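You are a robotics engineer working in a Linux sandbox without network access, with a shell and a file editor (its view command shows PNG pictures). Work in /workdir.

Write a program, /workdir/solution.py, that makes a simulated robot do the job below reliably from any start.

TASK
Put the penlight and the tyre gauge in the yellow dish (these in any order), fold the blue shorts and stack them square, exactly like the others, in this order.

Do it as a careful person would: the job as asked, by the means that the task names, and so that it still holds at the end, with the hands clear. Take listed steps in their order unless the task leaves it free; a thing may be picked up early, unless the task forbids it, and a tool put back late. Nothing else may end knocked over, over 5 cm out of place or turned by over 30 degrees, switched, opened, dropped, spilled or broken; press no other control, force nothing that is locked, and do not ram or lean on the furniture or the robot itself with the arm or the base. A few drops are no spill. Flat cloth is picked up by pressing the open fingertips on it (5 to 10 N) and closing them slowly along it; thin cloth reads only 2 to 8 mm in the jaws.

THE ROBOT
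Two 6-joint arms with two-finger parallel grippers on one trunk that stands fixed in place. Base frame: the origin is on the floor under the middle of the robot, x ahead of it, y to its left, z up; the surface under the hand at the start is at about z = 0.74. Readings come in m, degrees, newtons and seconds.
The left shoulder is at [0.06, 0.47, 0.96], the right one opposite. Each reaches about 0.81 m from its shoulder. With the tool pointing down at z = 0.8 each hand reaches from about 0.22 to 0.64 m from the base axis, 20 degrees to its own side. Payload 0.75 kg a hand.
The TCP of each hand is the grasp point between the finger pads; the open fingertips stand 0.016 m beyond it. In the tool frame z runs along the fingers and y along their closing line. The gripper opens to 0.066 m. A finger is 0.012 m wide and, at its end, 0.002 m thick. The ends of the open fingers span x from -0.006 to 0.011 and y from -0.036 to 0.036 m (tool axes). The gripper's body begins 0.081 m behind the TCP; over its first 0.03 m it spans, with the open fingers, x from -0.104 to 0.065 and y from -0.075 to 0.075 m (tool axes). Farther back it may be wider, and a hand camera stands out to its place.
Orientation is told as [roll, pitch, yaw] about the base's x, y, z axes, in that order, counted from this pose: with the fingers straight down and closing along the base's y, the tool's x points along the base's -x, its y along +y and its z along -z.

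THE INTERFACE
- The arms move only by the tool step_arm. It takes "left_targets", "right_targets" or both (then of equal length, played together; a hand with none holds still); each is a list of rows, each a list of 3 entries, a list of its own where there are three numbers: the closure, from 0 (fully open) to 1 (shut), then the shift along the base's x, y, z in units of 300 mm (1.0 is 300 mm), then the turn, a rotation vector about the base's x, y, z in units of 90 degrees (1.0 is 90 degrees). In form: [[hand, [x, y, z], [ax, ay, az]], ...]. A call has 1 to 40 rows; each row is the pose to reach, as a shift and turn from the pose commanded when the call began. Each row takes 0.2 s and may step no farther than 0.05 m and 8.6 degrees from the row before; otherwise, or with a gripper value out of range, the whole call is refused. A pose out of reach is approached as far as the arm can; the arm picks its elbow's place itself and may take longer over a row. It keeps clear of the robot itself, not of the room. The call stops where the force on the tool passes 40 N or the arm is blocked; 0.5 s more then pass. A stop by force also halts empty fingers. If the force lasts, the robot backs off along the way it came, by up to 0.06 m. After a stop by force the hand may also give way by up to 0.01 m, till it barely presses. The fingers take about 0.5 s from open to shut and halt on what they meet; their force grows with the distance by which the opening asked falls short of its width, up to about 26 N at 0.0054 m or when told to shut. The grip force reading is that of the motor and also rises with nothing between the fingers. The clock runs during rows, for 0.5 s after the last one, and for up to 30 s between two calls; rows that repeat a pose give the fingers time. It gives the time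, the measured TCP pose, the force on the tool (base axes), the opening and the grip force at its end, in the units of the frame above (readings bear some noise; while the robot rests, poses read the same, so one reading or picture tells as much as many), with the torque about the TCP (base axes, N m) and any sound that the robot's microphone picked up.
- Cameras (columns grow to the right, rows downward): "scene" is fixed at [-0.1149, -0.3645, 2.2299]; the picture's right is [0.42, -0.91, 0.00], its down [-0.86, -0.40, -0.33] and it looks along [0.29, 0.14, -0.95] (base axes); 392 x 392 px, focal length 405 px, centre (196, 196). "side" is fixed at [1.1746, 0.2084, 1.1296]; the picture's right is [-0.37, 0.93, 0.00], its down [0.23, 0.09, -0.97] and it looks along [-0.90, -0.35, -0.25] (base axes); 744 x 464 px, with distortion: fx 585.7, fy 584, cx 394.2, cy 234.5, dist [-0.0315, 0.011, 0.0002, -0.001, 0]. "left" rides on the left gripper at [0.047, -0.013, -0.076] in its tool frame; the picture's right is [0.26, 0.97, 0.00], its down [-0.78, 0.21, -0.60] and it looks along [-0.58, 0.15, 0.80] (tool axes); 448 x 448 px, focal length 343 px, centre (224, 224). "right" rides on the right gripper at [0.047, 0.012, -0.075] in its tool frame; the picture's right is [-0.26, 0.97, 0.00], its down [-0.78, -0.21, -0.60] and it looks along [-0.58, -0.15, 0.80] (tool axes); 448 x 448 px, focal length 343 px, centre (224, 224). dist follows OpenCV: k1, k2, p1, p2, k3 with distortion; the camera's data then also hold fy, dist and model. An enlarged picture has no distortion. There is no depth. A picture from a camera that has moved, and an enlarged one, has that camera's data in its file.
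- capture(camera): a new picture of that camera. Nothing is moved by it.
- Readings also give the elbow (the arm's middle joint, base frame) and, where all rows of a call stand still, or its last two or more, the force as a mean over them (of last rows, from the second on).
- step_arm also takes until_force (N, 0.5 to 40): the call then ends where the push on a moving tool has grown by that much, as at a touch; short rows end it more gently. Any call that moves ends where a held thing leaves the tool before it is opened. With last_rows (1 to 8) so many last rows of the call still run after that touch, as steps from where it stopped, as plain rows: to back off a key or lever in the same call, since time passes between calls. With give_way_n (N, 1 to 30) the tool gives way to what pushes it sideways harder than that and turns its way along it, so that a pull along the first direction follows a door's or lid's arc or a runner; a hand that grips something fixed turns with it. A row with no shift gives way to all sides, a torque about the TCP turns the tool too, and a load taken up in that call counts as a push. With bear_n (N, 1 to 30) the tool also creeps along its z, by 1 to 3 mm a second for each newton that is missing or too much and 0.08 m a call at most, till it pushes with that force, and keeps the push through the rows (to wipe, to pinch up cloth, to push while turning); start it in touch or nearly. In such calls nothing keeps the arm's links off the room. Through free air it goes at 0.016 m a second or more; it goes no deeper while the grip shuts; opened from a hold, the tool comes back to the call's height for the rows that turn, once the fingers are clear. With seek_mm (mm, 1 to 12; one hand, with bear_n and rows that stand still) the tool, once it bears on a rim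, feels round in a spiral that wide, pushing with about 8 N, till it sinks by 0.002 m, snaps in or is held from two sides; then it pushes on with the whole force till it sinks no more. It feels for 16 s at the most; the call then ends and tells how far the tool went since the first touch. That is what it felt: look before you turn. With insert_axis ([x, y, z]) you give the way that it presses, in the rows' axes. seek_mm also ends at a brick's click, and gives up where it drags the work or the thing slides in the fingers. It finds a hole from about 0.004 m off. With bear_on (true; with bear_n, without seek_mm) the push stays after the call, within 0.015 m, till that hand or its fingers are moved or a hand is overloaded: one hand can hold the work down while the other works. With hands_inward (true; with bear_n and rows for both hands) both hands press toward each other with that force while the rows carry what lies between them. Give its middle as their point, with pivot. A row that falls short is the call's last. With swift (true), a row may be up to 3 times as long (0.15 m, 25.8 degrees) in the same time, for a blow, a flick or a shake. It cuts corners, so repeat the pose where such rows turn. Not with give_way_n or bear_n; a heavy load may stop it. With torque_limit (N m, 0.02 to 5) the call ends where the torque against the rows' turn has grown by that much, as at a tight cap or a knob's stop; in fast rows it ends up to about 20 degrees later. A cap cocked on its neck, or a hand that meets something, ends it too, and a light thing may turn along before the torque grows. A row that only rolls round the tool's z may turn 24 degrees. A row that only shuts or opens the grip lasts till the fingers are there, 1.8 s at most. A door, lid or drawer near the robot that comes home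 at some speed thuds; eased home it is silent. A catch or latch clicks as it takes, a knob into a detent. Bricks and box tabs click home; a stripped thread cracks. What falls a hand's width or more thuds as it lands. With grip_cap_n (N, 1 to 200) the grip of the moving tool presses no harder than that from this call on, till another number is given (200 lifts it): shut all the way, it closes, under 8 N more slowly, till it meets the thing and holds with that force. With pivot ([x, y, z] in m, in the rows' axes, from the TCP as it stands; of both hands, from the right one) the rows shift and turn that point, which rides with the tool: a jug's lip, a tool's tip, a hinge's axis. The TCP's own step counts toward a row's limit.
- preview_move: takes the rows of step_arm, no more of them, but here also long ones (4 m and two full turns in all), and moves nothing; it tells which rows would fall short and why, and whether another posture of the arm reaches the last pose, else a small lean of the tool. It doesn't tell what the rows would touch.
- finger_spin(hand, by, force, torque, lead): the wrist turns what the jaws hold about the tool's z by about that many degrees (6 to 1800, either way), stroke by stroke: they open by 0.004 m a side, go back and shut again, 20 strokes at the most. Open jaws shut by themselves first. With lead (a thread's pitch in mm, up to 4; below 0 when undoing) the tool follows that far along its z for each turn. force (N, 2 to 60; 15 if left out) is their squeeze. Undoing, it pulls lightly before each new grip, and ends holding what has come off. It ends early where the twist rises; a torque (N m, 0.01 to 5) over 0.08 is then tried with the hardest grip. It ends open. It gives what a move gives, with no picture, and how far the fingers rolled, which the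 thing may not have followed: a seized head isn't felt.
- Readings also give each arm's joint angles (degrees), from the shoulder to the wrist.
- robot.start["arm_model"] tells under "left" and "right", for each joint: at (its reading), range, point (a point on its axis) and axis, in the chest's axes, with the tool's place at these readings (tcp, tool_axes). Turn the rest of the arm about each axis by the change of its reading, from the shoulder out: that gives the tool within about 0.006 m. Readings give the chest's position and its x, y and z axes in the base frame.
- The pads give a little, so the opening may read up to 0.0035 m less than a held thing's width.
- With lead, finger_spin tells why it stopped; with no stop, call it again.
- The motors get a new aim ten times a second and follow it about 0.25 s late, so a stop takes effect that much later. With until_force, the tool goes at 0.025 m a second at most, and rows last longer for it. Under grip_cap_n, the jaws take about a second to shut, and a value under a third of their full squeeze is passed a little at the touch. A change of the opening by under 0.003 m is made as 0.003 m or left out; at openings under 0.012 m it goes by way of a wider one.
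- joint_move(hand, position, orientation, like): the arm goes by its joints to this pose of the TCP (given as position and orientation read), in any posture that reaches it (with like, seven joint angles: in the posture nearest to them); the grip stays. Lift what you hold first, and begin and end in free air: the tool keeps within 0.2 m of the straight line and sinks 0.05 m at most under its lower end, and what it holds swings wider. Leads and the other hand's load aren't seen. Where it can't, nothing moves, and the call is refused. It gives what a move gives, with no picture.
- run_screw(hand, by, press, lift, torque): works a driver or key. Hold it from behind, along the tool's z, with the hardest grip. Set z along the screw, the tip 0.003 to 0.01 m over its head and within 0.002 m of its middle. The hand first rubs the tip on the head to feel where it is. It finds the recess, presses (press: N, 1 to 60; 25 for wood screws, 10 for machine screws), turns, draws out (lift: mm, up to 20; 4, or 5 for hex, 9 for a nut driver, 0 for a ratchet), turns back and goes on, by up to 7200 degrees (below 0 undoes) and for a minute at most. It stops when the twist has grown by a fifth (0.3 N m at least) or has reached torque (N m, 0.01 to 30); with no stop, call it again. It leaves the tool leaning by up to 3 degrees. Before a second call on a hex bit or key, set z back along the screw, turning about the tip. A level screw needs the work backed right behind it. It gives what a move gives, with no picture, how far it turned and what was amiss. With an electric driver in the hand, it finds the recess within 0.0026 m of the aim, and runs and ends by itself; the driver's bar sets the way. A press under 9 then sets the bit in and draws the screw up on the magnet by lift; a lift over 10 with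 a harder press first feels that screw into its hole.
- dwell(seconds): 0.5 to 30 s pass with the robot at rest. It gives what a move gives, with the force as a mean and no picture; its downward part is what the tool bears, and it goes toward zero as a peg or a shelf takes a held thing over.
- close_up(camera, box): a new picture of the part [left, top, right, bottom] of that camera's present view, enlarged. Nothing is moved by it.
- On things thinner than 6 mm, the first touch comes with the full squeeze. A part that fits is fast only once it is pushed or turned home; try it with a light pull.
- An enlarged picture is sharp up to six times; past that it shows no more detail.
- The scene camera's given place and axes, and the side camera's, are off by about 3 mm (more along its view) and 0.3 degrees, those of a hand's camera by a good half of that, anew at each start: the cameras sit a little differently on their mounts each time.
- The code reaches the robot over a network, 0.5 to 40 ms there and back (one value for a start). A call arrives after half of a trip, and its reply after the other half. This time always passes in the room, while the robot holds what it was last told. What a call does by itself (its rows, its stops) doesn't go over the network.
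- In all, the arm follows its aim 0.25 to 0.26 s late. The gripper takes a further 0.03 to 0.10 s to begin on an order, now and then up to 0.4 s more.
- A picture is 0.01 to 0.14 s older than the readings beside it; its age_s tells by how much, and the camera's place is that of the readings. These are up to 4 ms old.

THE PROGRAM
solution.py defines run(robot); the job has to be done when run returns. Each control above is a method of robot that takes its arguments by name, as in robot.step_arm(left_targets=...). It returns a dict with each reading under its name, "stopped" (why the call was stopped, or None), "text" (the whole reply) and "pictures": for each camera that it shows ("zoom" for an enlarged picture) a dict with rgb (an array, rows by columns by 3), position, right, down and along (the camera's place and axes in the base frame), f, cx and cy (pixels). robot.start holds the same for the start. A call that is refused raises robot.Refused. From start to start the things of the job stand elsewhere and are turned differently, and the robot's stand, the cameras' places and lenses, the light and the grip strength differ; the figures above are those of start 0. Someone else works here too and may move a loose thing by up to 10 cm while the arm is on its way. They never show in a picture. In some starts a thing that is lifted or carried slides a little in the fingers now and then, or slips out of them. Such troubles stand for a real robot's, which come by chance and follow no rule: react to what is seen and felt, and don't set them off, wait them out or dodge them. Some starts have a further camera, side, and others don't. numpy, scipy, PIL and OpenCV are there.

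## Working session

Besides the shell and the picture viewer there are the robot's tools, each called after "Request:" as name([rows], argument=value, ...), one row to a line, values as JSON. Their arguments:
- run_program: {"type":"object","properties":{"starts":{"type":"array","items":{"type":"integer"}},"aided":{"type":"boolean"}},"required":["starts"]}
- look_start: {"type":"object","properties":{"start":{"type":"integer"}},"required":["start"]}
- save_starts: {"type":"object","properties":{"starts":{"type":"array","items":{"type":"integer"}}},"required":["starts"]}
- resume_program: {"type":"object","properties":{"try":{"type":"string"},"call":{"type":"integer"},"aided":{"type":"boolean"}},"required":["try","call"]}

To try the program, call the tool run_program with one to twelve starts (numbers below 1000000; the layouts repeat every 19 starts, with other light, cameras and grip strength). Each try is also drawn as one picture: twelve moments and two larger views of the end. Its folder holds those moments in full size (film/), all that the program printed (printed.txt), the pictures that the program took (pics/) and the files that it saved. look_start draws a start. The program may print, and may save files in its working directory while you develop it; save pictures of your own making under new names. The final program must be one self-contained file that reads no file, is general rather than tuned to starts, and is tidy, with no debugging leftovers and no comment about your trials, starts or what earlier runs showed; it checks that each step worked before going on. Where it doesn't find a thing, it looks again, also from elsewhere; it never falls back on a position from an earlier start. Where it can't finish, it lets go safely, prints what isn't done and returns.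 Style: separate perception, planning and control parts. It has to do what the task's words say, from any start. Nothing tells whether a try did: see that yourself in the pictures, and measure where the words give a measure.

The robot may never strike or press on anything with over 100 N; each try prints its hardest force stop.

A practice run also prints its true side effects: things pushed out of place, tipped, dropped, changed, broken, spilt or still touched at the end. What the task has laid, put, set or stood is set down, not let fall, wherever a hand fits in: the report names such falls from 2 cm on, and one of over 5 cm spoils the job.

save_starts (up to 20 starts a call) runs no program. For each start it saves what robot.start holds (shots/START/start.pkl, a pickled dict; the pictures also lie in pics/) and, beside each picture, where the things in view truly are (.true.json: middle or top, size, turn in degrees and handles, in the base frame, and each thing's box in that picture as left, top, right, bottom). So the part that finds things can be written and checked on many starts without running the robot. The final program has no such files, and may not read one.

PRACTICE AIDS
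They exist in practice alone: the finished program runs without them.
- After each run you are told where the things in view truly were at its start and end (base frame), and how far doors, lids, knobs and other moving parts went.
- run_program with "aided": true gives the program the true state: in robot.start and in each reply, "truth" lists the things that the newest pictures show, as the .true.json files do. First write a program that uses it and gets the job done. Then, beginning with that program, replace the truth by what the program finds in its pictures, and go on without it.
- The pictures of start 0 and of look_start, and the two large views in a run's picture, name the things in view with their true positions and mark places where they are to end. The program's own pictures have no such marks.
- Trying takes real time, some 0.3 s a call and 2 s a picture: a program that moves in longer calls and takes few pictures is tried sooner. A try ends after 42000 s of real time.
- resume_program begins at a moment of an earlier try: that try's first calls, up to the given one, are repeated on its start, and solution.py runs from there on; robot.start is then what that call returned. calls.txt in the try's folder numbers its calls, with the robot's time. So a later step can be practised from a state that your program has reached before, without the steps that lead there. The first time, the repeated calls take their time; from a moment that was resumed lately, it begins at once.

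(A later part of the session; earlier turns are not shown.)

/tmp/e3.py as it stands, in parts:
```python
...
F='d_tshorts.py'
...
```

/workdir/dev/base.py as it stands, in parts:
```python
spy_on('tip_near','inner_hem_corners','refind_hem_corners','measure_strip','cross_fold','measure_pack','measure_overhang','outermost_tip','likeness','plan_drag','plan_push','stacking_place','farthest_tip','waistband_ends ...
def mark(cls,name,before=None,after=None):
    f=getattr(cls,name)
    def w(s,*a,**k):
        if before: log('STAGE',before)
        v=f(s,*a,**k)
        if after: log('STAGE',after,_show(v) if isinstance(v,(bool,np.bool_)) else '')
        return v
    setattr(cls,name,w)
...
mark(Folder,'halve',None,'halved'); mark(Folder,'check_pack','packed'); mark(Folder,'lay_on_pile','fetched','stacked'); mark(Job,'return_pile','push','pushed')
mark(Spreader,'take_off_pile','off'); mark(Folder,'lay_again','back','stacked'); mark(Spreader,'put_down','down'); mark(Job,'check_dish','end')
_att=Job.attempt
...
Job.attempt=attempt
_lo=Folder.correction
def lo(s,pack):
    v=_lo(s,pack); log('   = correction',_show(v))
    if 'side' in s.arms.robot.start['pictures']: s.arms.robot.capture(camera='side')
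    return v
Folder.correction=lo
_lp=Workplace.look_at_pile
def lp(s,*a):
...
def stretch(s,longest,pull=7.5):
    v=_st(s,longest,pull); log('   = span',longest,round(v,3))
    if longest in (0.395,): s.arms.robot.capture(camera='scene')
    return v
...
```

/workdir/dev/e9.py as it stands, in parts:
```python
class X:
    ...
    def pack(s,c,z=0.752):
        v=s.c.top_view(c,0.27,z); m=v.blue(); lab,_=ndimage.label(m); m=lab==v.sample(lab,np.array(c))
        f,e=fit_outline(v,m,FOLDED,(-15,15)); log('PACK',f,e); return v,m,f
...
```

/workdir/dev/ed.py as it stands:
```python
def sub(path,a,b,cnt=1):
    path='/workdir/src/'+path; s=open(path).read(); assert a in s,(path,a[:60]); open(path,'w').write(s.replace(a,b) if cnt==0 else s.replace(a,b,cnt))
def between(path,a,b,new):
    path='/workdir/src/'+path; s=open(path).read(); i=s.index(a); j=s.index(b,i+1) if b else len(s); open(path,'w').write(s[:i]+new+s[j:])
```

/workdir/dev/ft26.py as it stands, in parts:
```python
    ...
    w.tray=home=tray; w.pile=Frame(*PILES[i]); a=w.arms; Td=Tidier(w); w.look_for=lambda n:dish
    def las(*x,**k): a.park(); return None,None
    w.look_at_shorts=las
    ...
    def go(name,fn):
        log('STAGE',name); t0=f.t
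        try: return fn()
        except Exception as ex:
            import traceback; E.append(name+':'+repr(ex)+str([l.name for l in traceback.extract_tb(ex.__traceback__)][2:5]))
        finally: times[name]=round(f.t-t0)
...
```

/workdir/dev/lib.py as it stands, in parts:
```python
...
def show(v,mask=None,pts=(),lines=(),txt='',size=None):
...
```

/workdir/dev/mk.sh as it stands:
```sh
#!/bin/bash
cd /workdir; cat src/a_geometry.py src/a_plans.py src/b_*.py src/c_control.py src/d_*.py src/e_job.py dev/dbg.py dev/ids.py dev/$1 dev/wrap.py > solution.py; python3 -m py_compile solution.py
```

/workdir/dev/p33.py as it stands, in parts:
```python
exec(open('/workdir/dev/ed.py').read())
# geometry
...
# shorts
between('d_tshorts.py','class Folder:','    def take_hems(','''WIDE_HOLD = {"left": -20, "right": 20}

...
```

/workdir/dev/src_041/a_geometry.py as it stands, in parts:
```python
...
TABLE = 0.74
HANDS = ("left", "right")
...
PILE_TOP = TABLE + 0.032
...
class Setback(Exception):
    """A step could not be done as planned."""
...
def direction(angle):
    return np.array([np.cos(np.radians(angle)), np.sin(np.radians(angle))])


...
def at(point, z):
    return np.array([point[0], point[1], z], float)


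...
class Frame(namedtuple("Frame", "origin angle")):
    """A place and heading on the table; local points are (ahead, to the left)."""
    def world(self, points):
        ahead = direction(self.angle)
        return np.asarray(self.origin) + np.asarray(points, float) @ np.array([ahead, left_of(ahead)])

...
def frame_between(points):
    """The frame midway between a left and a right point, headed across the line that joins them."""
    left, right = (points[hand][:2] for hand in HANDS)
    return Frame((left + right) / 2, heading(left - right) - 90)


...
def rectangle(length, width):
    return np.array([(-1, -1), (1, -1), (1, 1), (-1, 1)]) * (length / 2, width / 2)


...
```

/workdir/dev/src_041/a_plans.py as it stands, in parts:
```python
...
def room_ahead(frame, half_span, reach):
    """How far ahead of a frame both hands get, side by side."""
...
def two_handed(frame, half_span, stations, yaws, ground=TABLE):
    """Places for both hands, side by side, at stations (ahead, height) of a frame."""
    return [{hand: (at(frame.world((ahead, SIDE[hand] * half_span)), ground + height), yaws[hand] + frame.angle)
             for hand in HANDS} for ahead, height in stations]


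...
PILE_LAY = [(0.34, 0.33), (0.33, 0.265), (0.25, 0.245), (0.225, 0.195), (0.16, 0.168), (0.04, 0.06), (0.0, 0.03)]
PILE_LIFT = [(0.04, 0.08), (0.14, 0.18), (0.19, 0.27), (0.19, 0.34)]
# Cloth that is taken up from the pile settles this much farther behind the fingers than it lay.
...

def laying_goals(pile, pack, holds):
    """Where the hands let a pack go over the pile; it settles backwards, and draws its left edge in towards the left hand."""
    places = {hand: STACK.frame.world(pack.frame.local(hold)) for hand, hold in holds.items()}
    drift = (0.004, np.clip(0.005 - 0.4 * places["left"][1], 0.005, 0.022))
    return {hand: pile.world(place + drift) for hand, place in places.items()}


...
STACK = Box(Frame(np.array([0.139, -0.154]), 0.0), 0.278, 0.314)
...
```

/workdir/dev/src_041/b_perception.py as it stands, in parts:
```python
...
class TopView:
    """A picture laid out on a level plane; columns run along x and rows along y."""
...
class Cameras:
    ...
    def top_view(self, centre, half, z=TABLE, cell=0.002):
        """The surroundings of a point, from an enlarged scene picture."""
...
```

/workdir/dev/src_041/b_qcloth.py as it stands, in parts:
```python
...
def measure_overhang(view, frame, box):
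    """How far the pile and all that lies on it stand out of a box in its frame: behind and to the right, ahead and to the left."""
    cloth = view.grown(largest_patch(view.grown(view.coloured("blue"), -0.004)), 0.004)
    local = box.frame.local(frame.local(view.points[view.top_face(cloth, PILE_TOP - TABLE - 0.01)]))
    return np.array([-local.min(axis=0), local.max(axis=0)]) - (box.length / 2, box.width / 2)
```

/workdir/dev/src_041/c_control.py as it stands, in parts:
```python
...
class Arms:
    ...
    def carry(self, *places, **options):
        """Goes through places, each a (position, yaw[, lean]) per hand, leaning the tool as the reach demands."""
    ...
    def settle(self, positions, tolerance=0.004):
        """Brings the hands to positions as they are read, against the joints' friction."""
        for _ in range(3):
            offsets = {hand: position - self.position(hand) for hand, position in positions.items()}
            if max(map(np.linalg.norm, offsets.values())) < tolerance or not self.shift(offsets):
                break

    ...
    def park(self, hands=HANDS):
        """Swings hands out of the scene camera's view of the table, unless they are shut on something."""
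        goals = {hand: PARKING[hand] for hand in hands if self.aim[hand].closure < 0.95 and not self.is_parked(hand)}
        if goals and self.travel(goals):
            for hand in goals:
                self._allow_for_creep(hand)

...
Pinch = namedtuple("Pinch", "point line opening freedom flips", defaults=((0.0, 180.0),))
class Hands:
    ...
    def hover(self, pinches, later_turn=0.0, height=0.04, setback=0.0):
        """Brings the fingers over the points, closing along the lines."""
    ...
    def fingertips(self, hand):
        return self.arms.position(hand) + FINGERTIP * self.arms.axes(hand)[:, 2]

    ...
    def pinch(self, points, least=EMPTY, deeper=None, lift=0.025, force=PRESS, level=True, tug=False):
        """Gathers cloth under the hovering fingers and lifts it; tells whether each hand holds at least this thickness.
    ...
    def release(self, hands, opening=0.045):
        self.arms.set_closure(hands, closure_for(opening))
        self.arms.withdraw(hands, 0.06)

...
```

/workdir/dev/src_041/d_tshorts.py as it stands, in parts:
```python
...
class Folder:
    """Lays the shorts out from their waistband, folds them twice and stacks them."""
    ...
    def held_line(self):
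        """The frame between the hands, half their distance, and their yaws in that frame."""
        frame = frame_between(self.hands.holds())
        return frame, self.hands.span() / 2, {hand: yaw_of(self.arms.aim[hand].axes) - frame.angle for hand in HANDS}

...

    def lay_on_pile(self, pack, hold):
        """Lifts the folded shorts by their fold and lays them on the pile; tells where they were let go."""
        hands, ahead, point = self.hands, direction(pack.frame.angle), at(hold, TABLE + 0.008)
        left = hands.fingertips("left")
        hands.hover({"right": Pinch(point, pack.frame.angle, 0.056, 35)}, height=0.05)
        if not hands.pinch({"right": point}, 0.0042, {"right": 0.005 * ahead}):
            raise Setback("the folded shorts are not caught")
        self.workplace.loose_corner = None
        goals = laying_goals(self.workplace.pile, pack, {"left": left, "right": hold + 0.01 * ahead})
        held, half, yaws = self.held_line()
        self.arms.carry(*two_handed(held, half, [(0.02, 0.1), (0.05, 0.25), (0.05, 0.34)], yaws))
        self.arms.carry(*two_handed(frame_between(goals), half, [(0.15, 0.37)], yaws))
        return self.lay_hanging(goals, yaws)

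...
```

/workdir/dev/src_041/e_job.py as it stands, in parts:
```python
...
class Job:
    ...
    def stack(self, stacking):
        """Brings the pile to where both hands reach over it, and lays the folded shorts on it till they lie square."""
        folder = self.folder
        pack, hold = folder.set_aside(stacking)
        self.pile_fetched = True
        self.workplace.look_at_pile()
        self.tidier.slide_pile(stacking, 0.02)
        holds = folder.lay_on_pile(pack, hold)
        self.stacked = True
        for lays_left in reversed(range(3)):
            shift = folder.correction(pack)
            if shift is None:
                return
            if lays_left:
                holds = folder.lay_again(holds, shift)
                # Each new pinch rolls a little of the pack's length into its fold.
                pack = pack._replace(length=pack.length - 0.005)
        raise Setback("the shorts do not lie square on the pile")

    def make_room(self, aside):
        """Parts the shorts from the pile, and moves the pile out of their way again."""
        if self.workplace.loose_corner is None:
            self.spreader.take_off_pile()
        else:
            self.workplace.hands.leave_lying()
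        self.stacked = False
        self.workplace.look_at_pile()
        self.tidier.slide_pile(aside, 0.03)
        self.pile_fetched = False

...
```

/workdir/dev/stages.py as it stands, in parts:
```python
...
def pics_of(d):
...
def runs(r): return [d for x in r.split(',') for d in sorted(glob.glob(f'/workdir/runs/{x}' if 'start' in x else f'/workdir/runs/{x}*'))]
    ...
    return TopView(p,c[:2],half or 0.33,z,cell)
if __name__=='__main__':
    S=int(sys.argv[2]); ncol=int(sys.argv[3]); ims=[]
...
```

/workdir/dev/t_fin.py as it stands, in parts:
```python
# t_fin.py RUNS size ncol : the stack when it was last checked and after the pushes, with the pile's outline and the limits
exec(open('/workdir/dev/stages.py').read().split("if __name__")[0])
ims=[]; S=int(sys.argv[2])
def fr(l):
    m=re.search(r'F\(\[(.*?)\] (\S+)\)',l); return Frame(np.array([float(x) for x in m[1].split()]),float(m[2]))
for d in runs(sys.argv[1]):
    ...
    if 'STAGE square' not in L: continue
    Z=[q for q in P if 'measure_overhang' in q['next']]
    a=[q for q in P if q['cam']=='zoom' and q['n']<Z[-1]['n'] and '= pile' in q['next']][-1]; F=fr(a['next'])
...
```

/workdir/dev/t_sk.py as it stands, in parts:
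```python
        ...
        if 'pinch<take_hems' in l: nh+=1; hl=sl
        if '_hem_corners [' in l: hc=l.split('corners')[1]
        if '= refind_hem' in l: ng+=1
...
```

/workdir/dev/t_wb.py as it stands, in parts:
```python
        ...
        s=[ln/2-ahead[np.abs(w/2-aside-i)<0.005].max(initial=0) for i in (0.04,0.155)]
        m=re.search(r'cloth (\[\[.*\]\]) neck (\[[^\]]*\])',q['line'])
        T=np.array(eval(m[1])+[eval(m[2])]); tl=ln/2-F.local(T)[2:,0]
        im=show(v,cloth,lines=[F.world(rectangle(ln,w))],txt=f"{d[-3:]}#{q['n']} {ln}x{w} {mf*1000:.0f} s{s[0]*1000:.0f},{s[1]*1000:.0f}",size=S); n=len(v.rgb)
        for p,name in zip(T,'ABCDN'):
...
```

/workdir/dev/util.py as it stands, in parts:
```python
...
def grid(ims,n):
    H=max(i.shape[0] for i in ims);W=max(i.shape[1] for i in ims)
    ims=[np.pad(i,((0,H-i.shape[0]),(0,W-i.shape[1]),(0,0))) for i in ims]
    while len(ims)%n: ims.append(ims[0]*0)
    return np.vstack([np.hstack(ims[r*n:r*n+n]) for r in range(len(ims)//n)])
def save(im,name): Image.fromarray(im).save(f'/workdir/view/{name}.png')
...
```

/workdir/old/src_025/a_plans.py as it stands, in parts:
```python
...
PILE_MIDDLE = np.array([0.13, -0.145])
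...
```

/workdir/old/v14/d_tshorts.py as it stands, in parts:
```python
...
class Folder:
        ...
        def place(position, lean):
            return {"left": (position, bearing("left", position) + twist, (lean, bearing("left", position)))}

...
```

View /workdir/view/a.png

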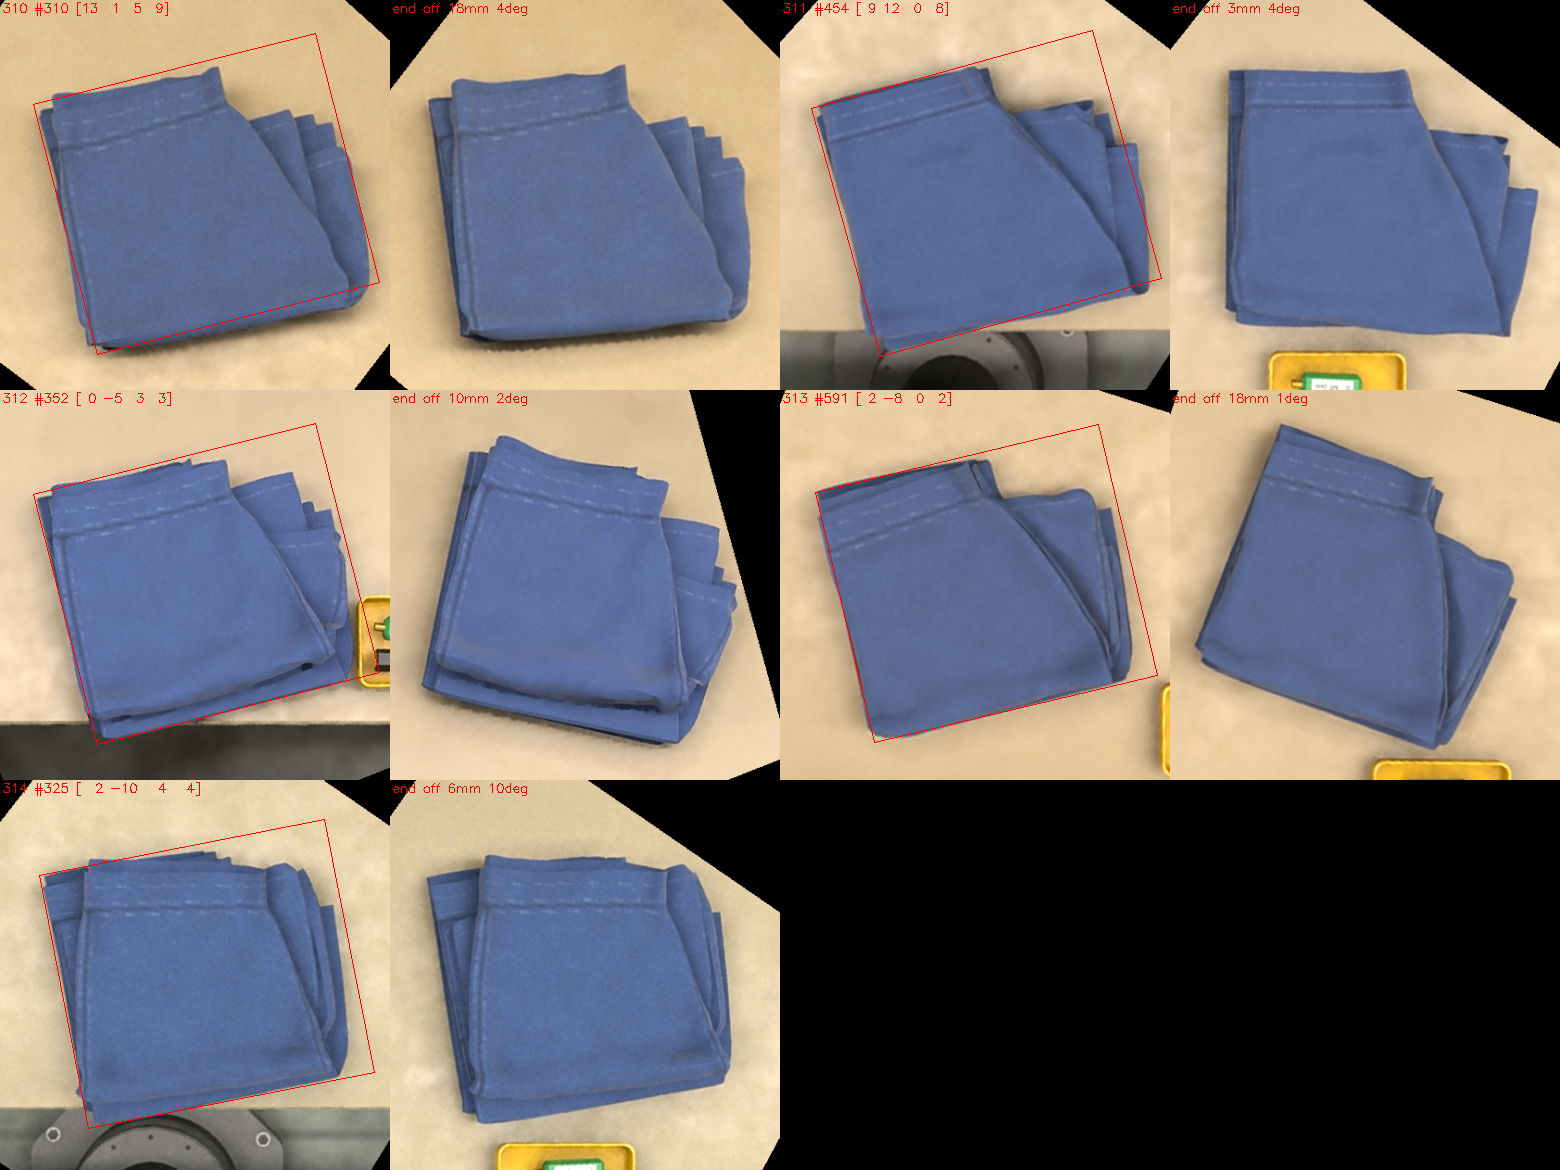

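```bash
cd /workdir && cat > dev/t_l1.py <<'EOF'
# t_l1.py RUNS size ncol from to: every first lay, turned square
exec(open('/workdir/dev/stages.py').read().split("if __name__")[0])
import pickle
ims=[]; S=int(sys.argv[2]); D=[]
def fr(l):
    m=re.search(r'F\(\[(.*?)\] (\S+)\)',l); return Frame(np.array([float(x) for x in m[1].split()]),float(m[2]))
for d in runs(sys.argv[1]):
    P=pics_of(d); k=0
    for q in P:
        if 'measure_pack' in q['next']: size=re.search(r'([\d.]+x[\d.]+)',q['next'])[1]; k=0
        if '= pile' in q['next']: F=fr(q['next']); pf=q['file']
        if 'measure_overhang' in q['next']:
            oh=np.rint(1000*np.array(eval(q['next'].split('measure_overhang')[1]))).astype(int).ravel()
            m=re.search(r'cloth (\[\[.*\]\]) neck (\[[^\]]*\])',q['line'])
            D.append(dict(name=f"{d[-3:]}#{q['n']}",k=k,file=q['file'],pile=pf,F=(F.origin,F.angle),size=size,oh=oh,T=m and np.array(eval(m[1])+[eval(m[2])]),scene=P[0]['file']))
            if k==0:
                v=TopView(pic(q['file']),F.world(STACK.frame.origin),0.2,PILE_TOP+0.008,0.001)
                im=show(v,lines=[F.world(STACK.frame.world(rectangle(STACK.length,STACK.width)))],size=S)
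                im=cv2.warpAffine(im,cv2.getRotationMatrix2D((S/2,S/2),-F.angle,1),(S,S)); cv2.putText(im,f"{d[-3:]}#{q['n']} {size} {oh}",(2,12),0,0.42,(255,0,0),1); ims.append(im)
            k+=1
pickle.dump(D,open('/tmp/lays.pkl','wb')); print(len(ims))
save(grid(ims[int(sys.argv[4]):int(sys.argv[5])],int(sys.argv[3])),'a')
EOF
python3 dev/t_l1.py '03[789],04[01]' 390 4 24 36
```

```text
36
```

View /workdir/view/a.png

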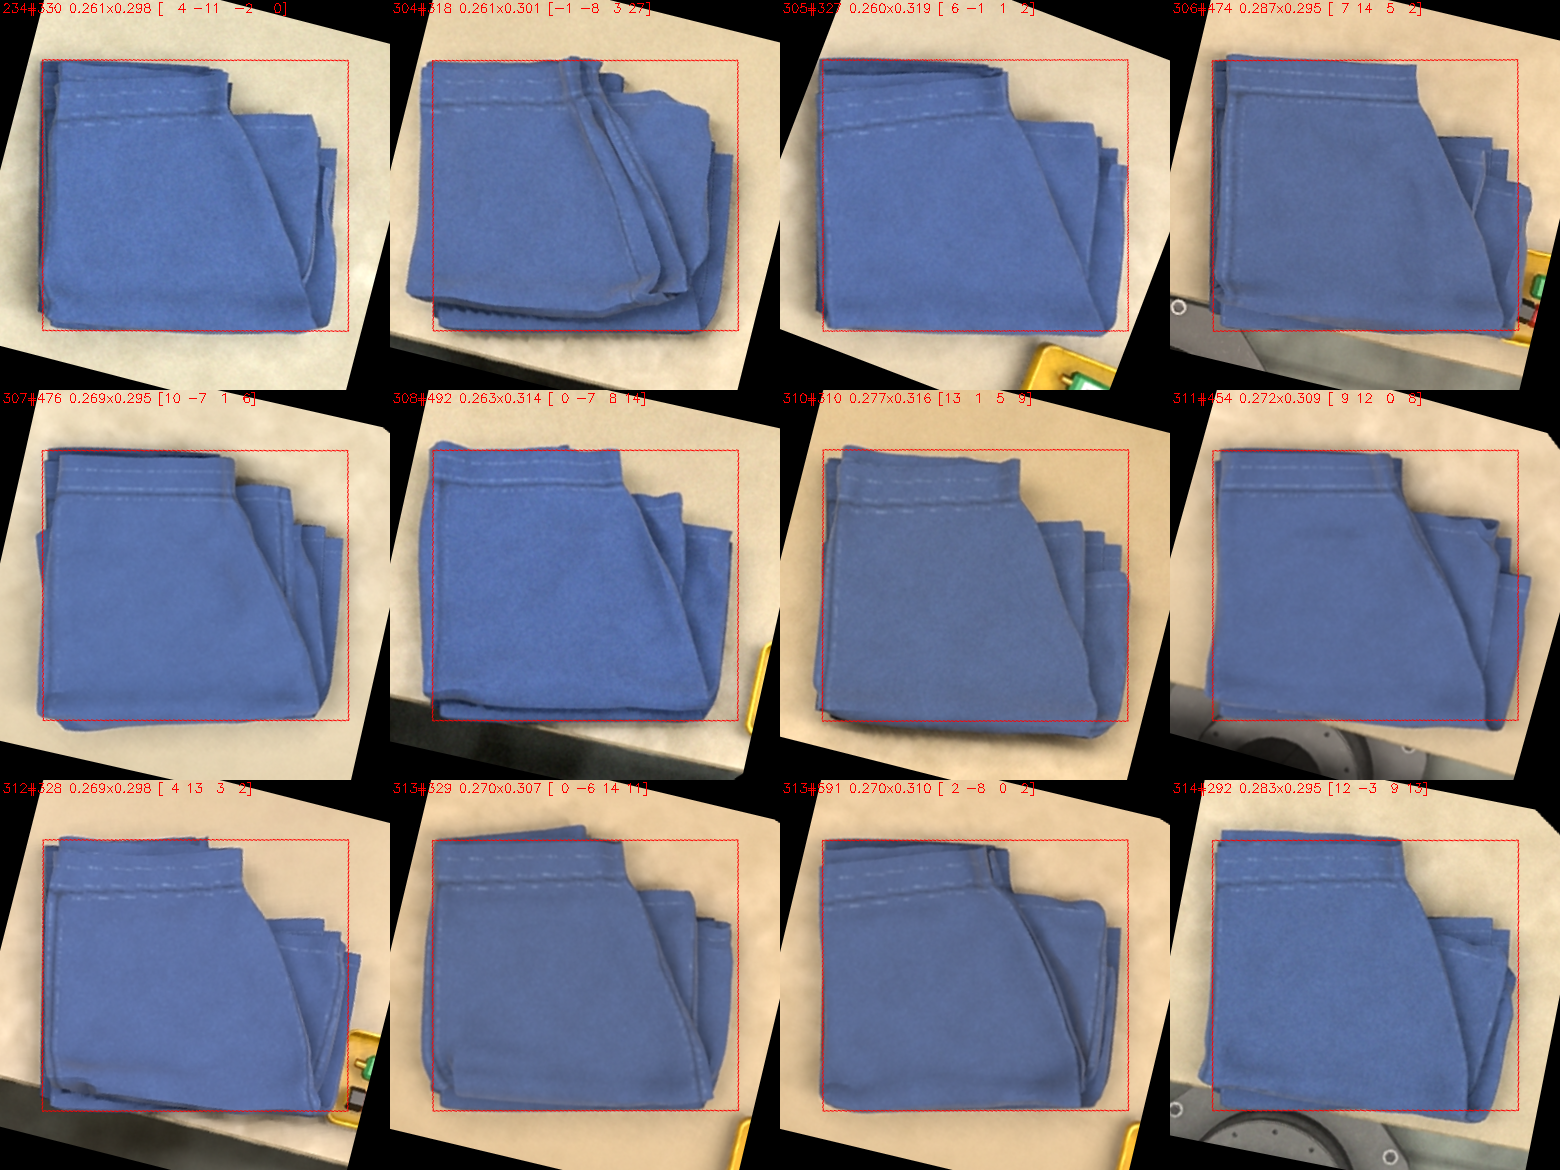

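```bash
cd /workdir && python3 dev/t_l1.py '03[789],04[01]' 300 6 0 24
```

```text
36
```

View /workdir/view/a.png

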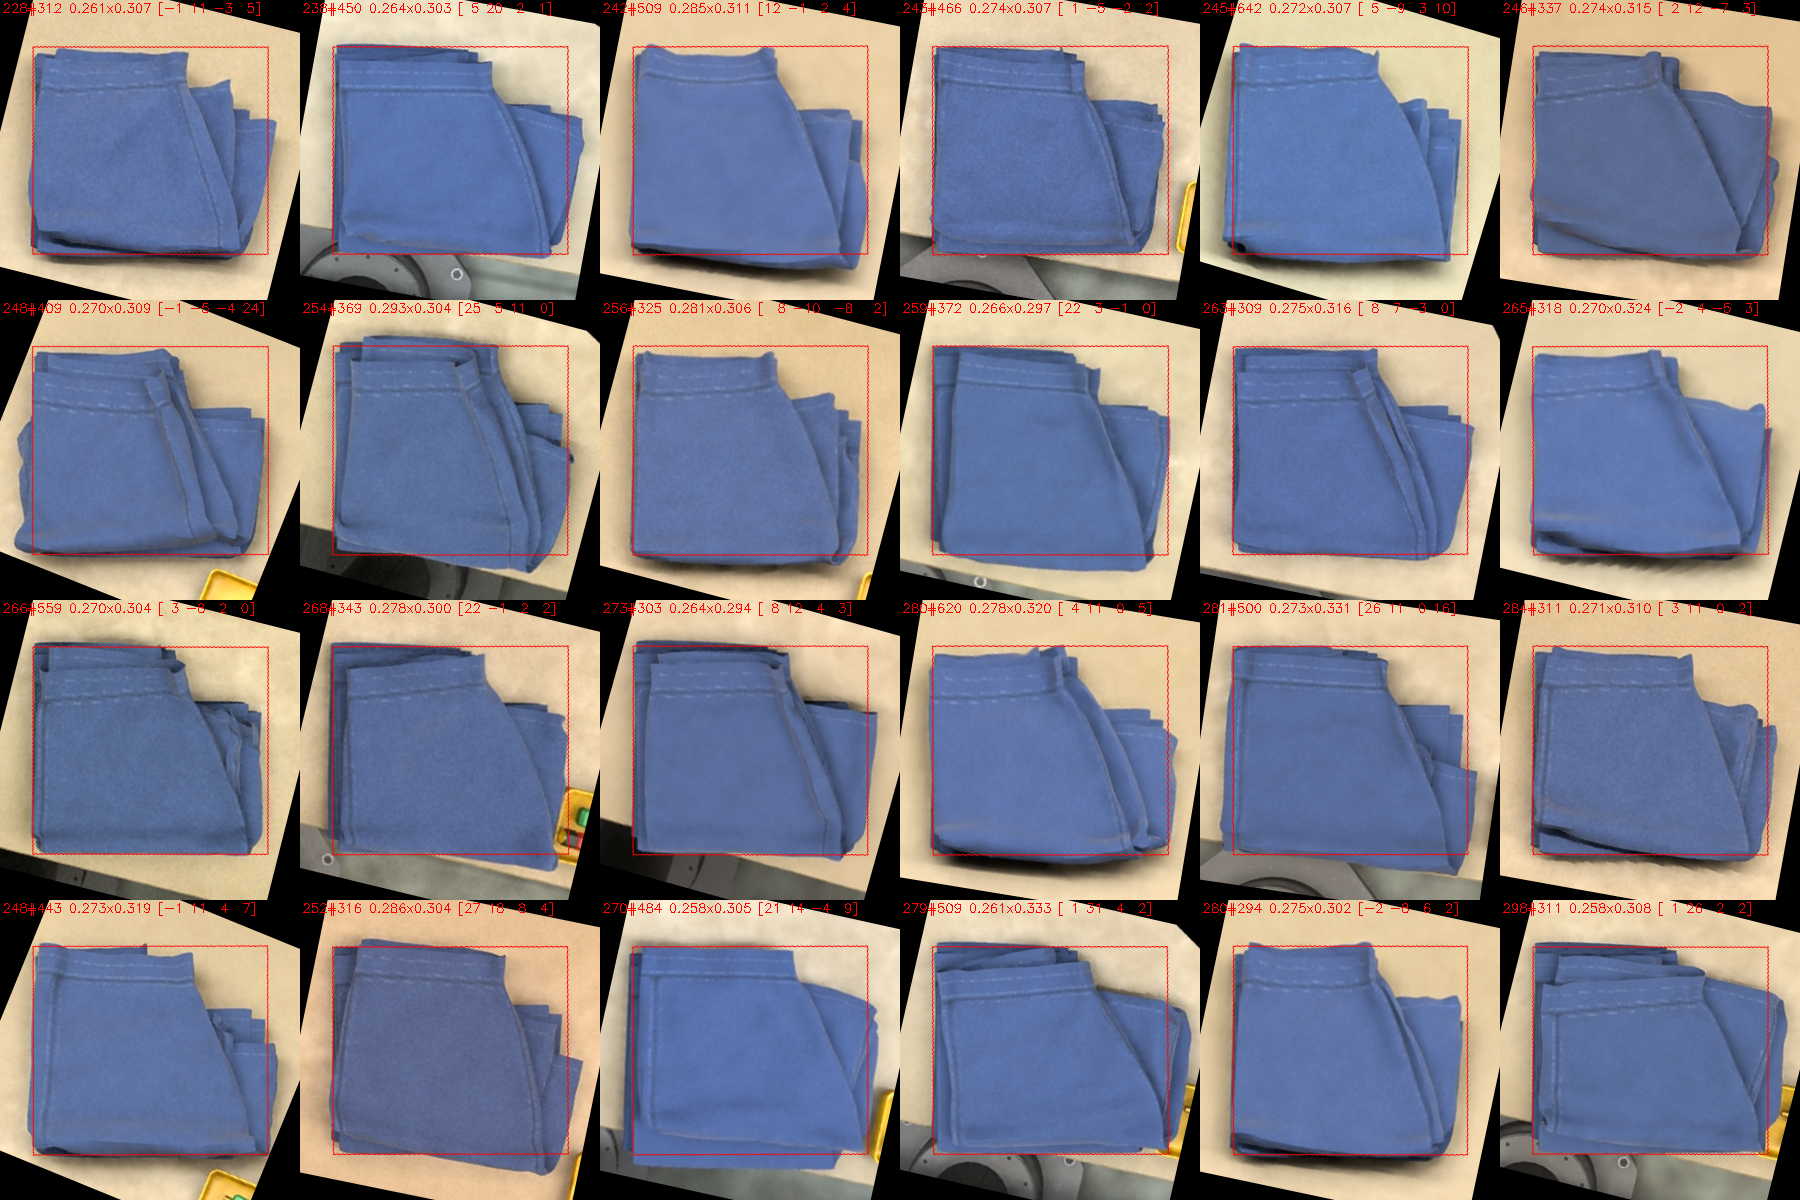

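```bash
cd /workdir && cat > /tmp/e3.py <<'EOF'
exec(open('/workdir/dev/ed.py').read())
between('d_tshorts.py','    def lay_on_pile(self, pack, hold):',None,'''    def lift_pack(self, pack, hold):
        """Takes the folded shorts again with the right hand and lifts them; tells where the hands are to let them go."""
        hands, ahead, point = self.hands, direction(pack.frame.angle), at(hold, TABLE + 0.008)
        goals = laying_goals(self.workplace.pile, pack, {"left": hands.fingertips("left"), "right": hold + 0.01 * ahead})
        hands.hover({"right": Pinch(point, pack.frame.angle, 0.056, 35)}, height=0.05)
        if not hands.pinch({"right": point}, 0.0042, {"right": 0.005 * ahead}):
            raise Setback("the folded shorts are not caught")
        self.workplace.loose_corner = None
        held, half, yaws = self.held_line()
        self.arms.carry(*two_handed(held, half, [(0.02, 0.1), (0.05, 0.25), (0.05, 0.34)], yaws))
        self.arms.carry(*two_handed(frame_between(goals), half, [(0.15, 0.37)], yaws))
        return goals, yaws

    def lay_on_pile(self, pack, hold):
        """Lays the folded shorts on the pile, far edge first."""
        hands = self.hands
        goals, yaws = self.lift_pack(pack, hold)
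        angle, half = frame_between(goals).angle, hands.stretch(0.26) / 2 - 0.002
        lay = Frame(Frame(goals["left"], angle).world((0, -half)), angle)
        room = room_ahead(lay, half, 0.745)
        places = two_handed(lay, half, [(min(ahead, room), height) for ahead, height in PILE_LAY], yaws, PILE_TOP + 0.006)
        hands.lay(places)
        self.arms.settle({hand: place[0] for hand, place in places[-1].items()}, 0.005)
        hands.release(HANDS)

    def check_stack(self):
        self.arms.park()
        pile = self.workplace.pile
        view = self.cameras.top_view(pile.world(PILE_MIDDLE), 0.27, PILE_TOP + 0.006, 0.0015)
        if measure_overhang(view, pile, STACK).max() > 0.0145:
            raise Setback("the shorts do not lie square on the pile")
''')
sub('d_tshorts.py','lifts them; tells where the hands are to let them go.','lifts them; gives the hands\' goals and yaws.')
between('e_job.py','        holds = folder.lay_on_pile(pack, hold)','    def make_room','''        folder.lay_on_pile(pack, hold)
        self.stacked = True
        folder.check_stack()

''')
sub('e_job.py','and lays the folded shorts on it till they lie square.','and lays the folded shorts on it.')
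between('a_plans.py','PILE_LIFT =','\n\ndef laying_goals','')
EOF
python3 /tmp/e3.py; sed -n 196,210p src/a_plans.py
python3 - <<'EOF'
s=open('/workdir/dev/base.py').read()
s=s.replace(" mark(Folder,'lay_again','back','stacked');","")
i=s.index('_lo=Folder.correction'); j=s.index('_lp=Workplace')
open('/workdir/dev/base.py','w').write(s[:i]+s[j:])
s=open('/workdir/dev/ft26.py').read()
s='\n'.join(l if 'lay_again' not in l else '    a.park()' for l in s.split('\n'))
open('/workdir/dev/ft26.py','w').write(s)
EOF
cat dev/t_fs.py
```

```text
# An inward lay so short that little slides over the pile's far edge.
PILE_LAY = [(0.34, 0.33), (0.33, 0.265), (0.25, 0.245), (0.225, 0.195), (0.16, 0.168), (0.04, 0.06), (0.0, 0.03)]


def laying_goals(pile, pack, holds):
    """Where the hands let a pack go over the pile; it settles backwards, and draws its left edge in towards the left hand."""
    places = {hand: STACK.frame.world(pack.frame.local(hold)) for hand, hold in holds.items()}
    drift = (0.004, np.clip(0.005 - 0.4 * places["left"][1], 0.005, 0.022))
    return {hand: pile.world(place + drift) for hand, place in places.items()}


# ----------------------------------------------------------------------------
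# Planning: the pile's way
# flat / strip pairs
src=open('/workdir/dev/stages.py').read().split("if __name__")[0]; exec(src)
ims=[]; S=int(sys.argv[2])
for d in runs(sys.argv[1]):
    for q in pics_of(d):
        if q['cam']!='zoom': continue
        if q['stage']=='flat' and 'inner_hem' in q['next']: st=q
        if 'measure_strip' in q['next']:
            for qq,c in ((st,(0.52,0.085)),(q,(0.52,-0.03))):
                p=pic(qq['file']); v=TopView(p,c,0.3,TABLE+0.01,0.001); im=show(v,size=S,txt='')
                m=re.search(r'cloth (\[\[.*\]\]) neck (\[[^\]]*\])',qq['line']); C=np.array(eval(m[1])+[eval(m[2])]); n=len(v.rgb); k=S/n
                im=np.clip((im.astype(float)-25)*1.45,0,255).astype(np.uint8)
                for c,name in zip(C,'ABCDN'):
                    pp=tuple(int(round(k*(n-0.5-u))) for u in v.pixels(c)[::-1]); cv2.putText(im,name,(pp[0]-4,pp[1]+4),0,0.45,(255,0,0),1)
                im=im[int(S*.17):int(S*.87)].copy(); cv2.putText(im,f"{d[-3:]} #{qq['n']}",(2,12),0,0.42,(255,0,0),1); ims.append(im)
save(grid(ims,int(sys.argv[3])),'a')
```

```bash
cd /workdir && cat > dev/t_bad.py <<'EOF'
# t_bad.py RUNS size lo hi : flat (first, last), last hand view, strip for strips with misfit in lo..hi
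src=open('/workdir/dev/stages.py').read().split("if __name")[0]; exec(src)
ims=[]; S=int(sys.argv[2]); lo,hi=map(float,sys.argv[3:5])
for d in runs(sys.argv[1]):
    fl=[]
    for q in pics_of(d):
        if q['stage']=='lay': fl=[]
        if q['stage']=='flat' and 'inner_hem' in q['next']: fl.append(q)
        if 'refind_hem' in q['next']: h=q
        if 'measure_strip' in q['next']:
            mf=float(re.search(r', ([\d.]+)\)$',q['next'])[1])
            if not lo<=mf<=hi: continue
            for qq,c,half in ((fl[0],(0.5,0.085),0.3),(fl[-1],(0.5,0.085),0.3),(h,np.array(eval(h['next'].split('corners')[1])).mean(0),0.1),(q,(0.45,0.0),0.3)):
                p=pic(qq['file']); v=TopView(p,c,half,TABLE+0.005,half/300)
                im=show(v,size=S,txt='',pts=np.array(eval(qq['next'].split('corners')[1])) if 'corners [' in qq['next'] else ())
                im=np.clip((im.astype(float)-25)*1.35,0,255).astype(np.uint8)
                cv2.putText(im,f"{d[-3:]} #{qq['n']} {mf}",(2,12),0,0.42,(255,0,0),1); ims.append(im)
save(grid(ims,int(sys.argv[5]) if sys.argv[5:] else 4),'a')
EOF
python3 dev/t_bad.py 041 280 0.0075 1
```

```text
(no output)
```

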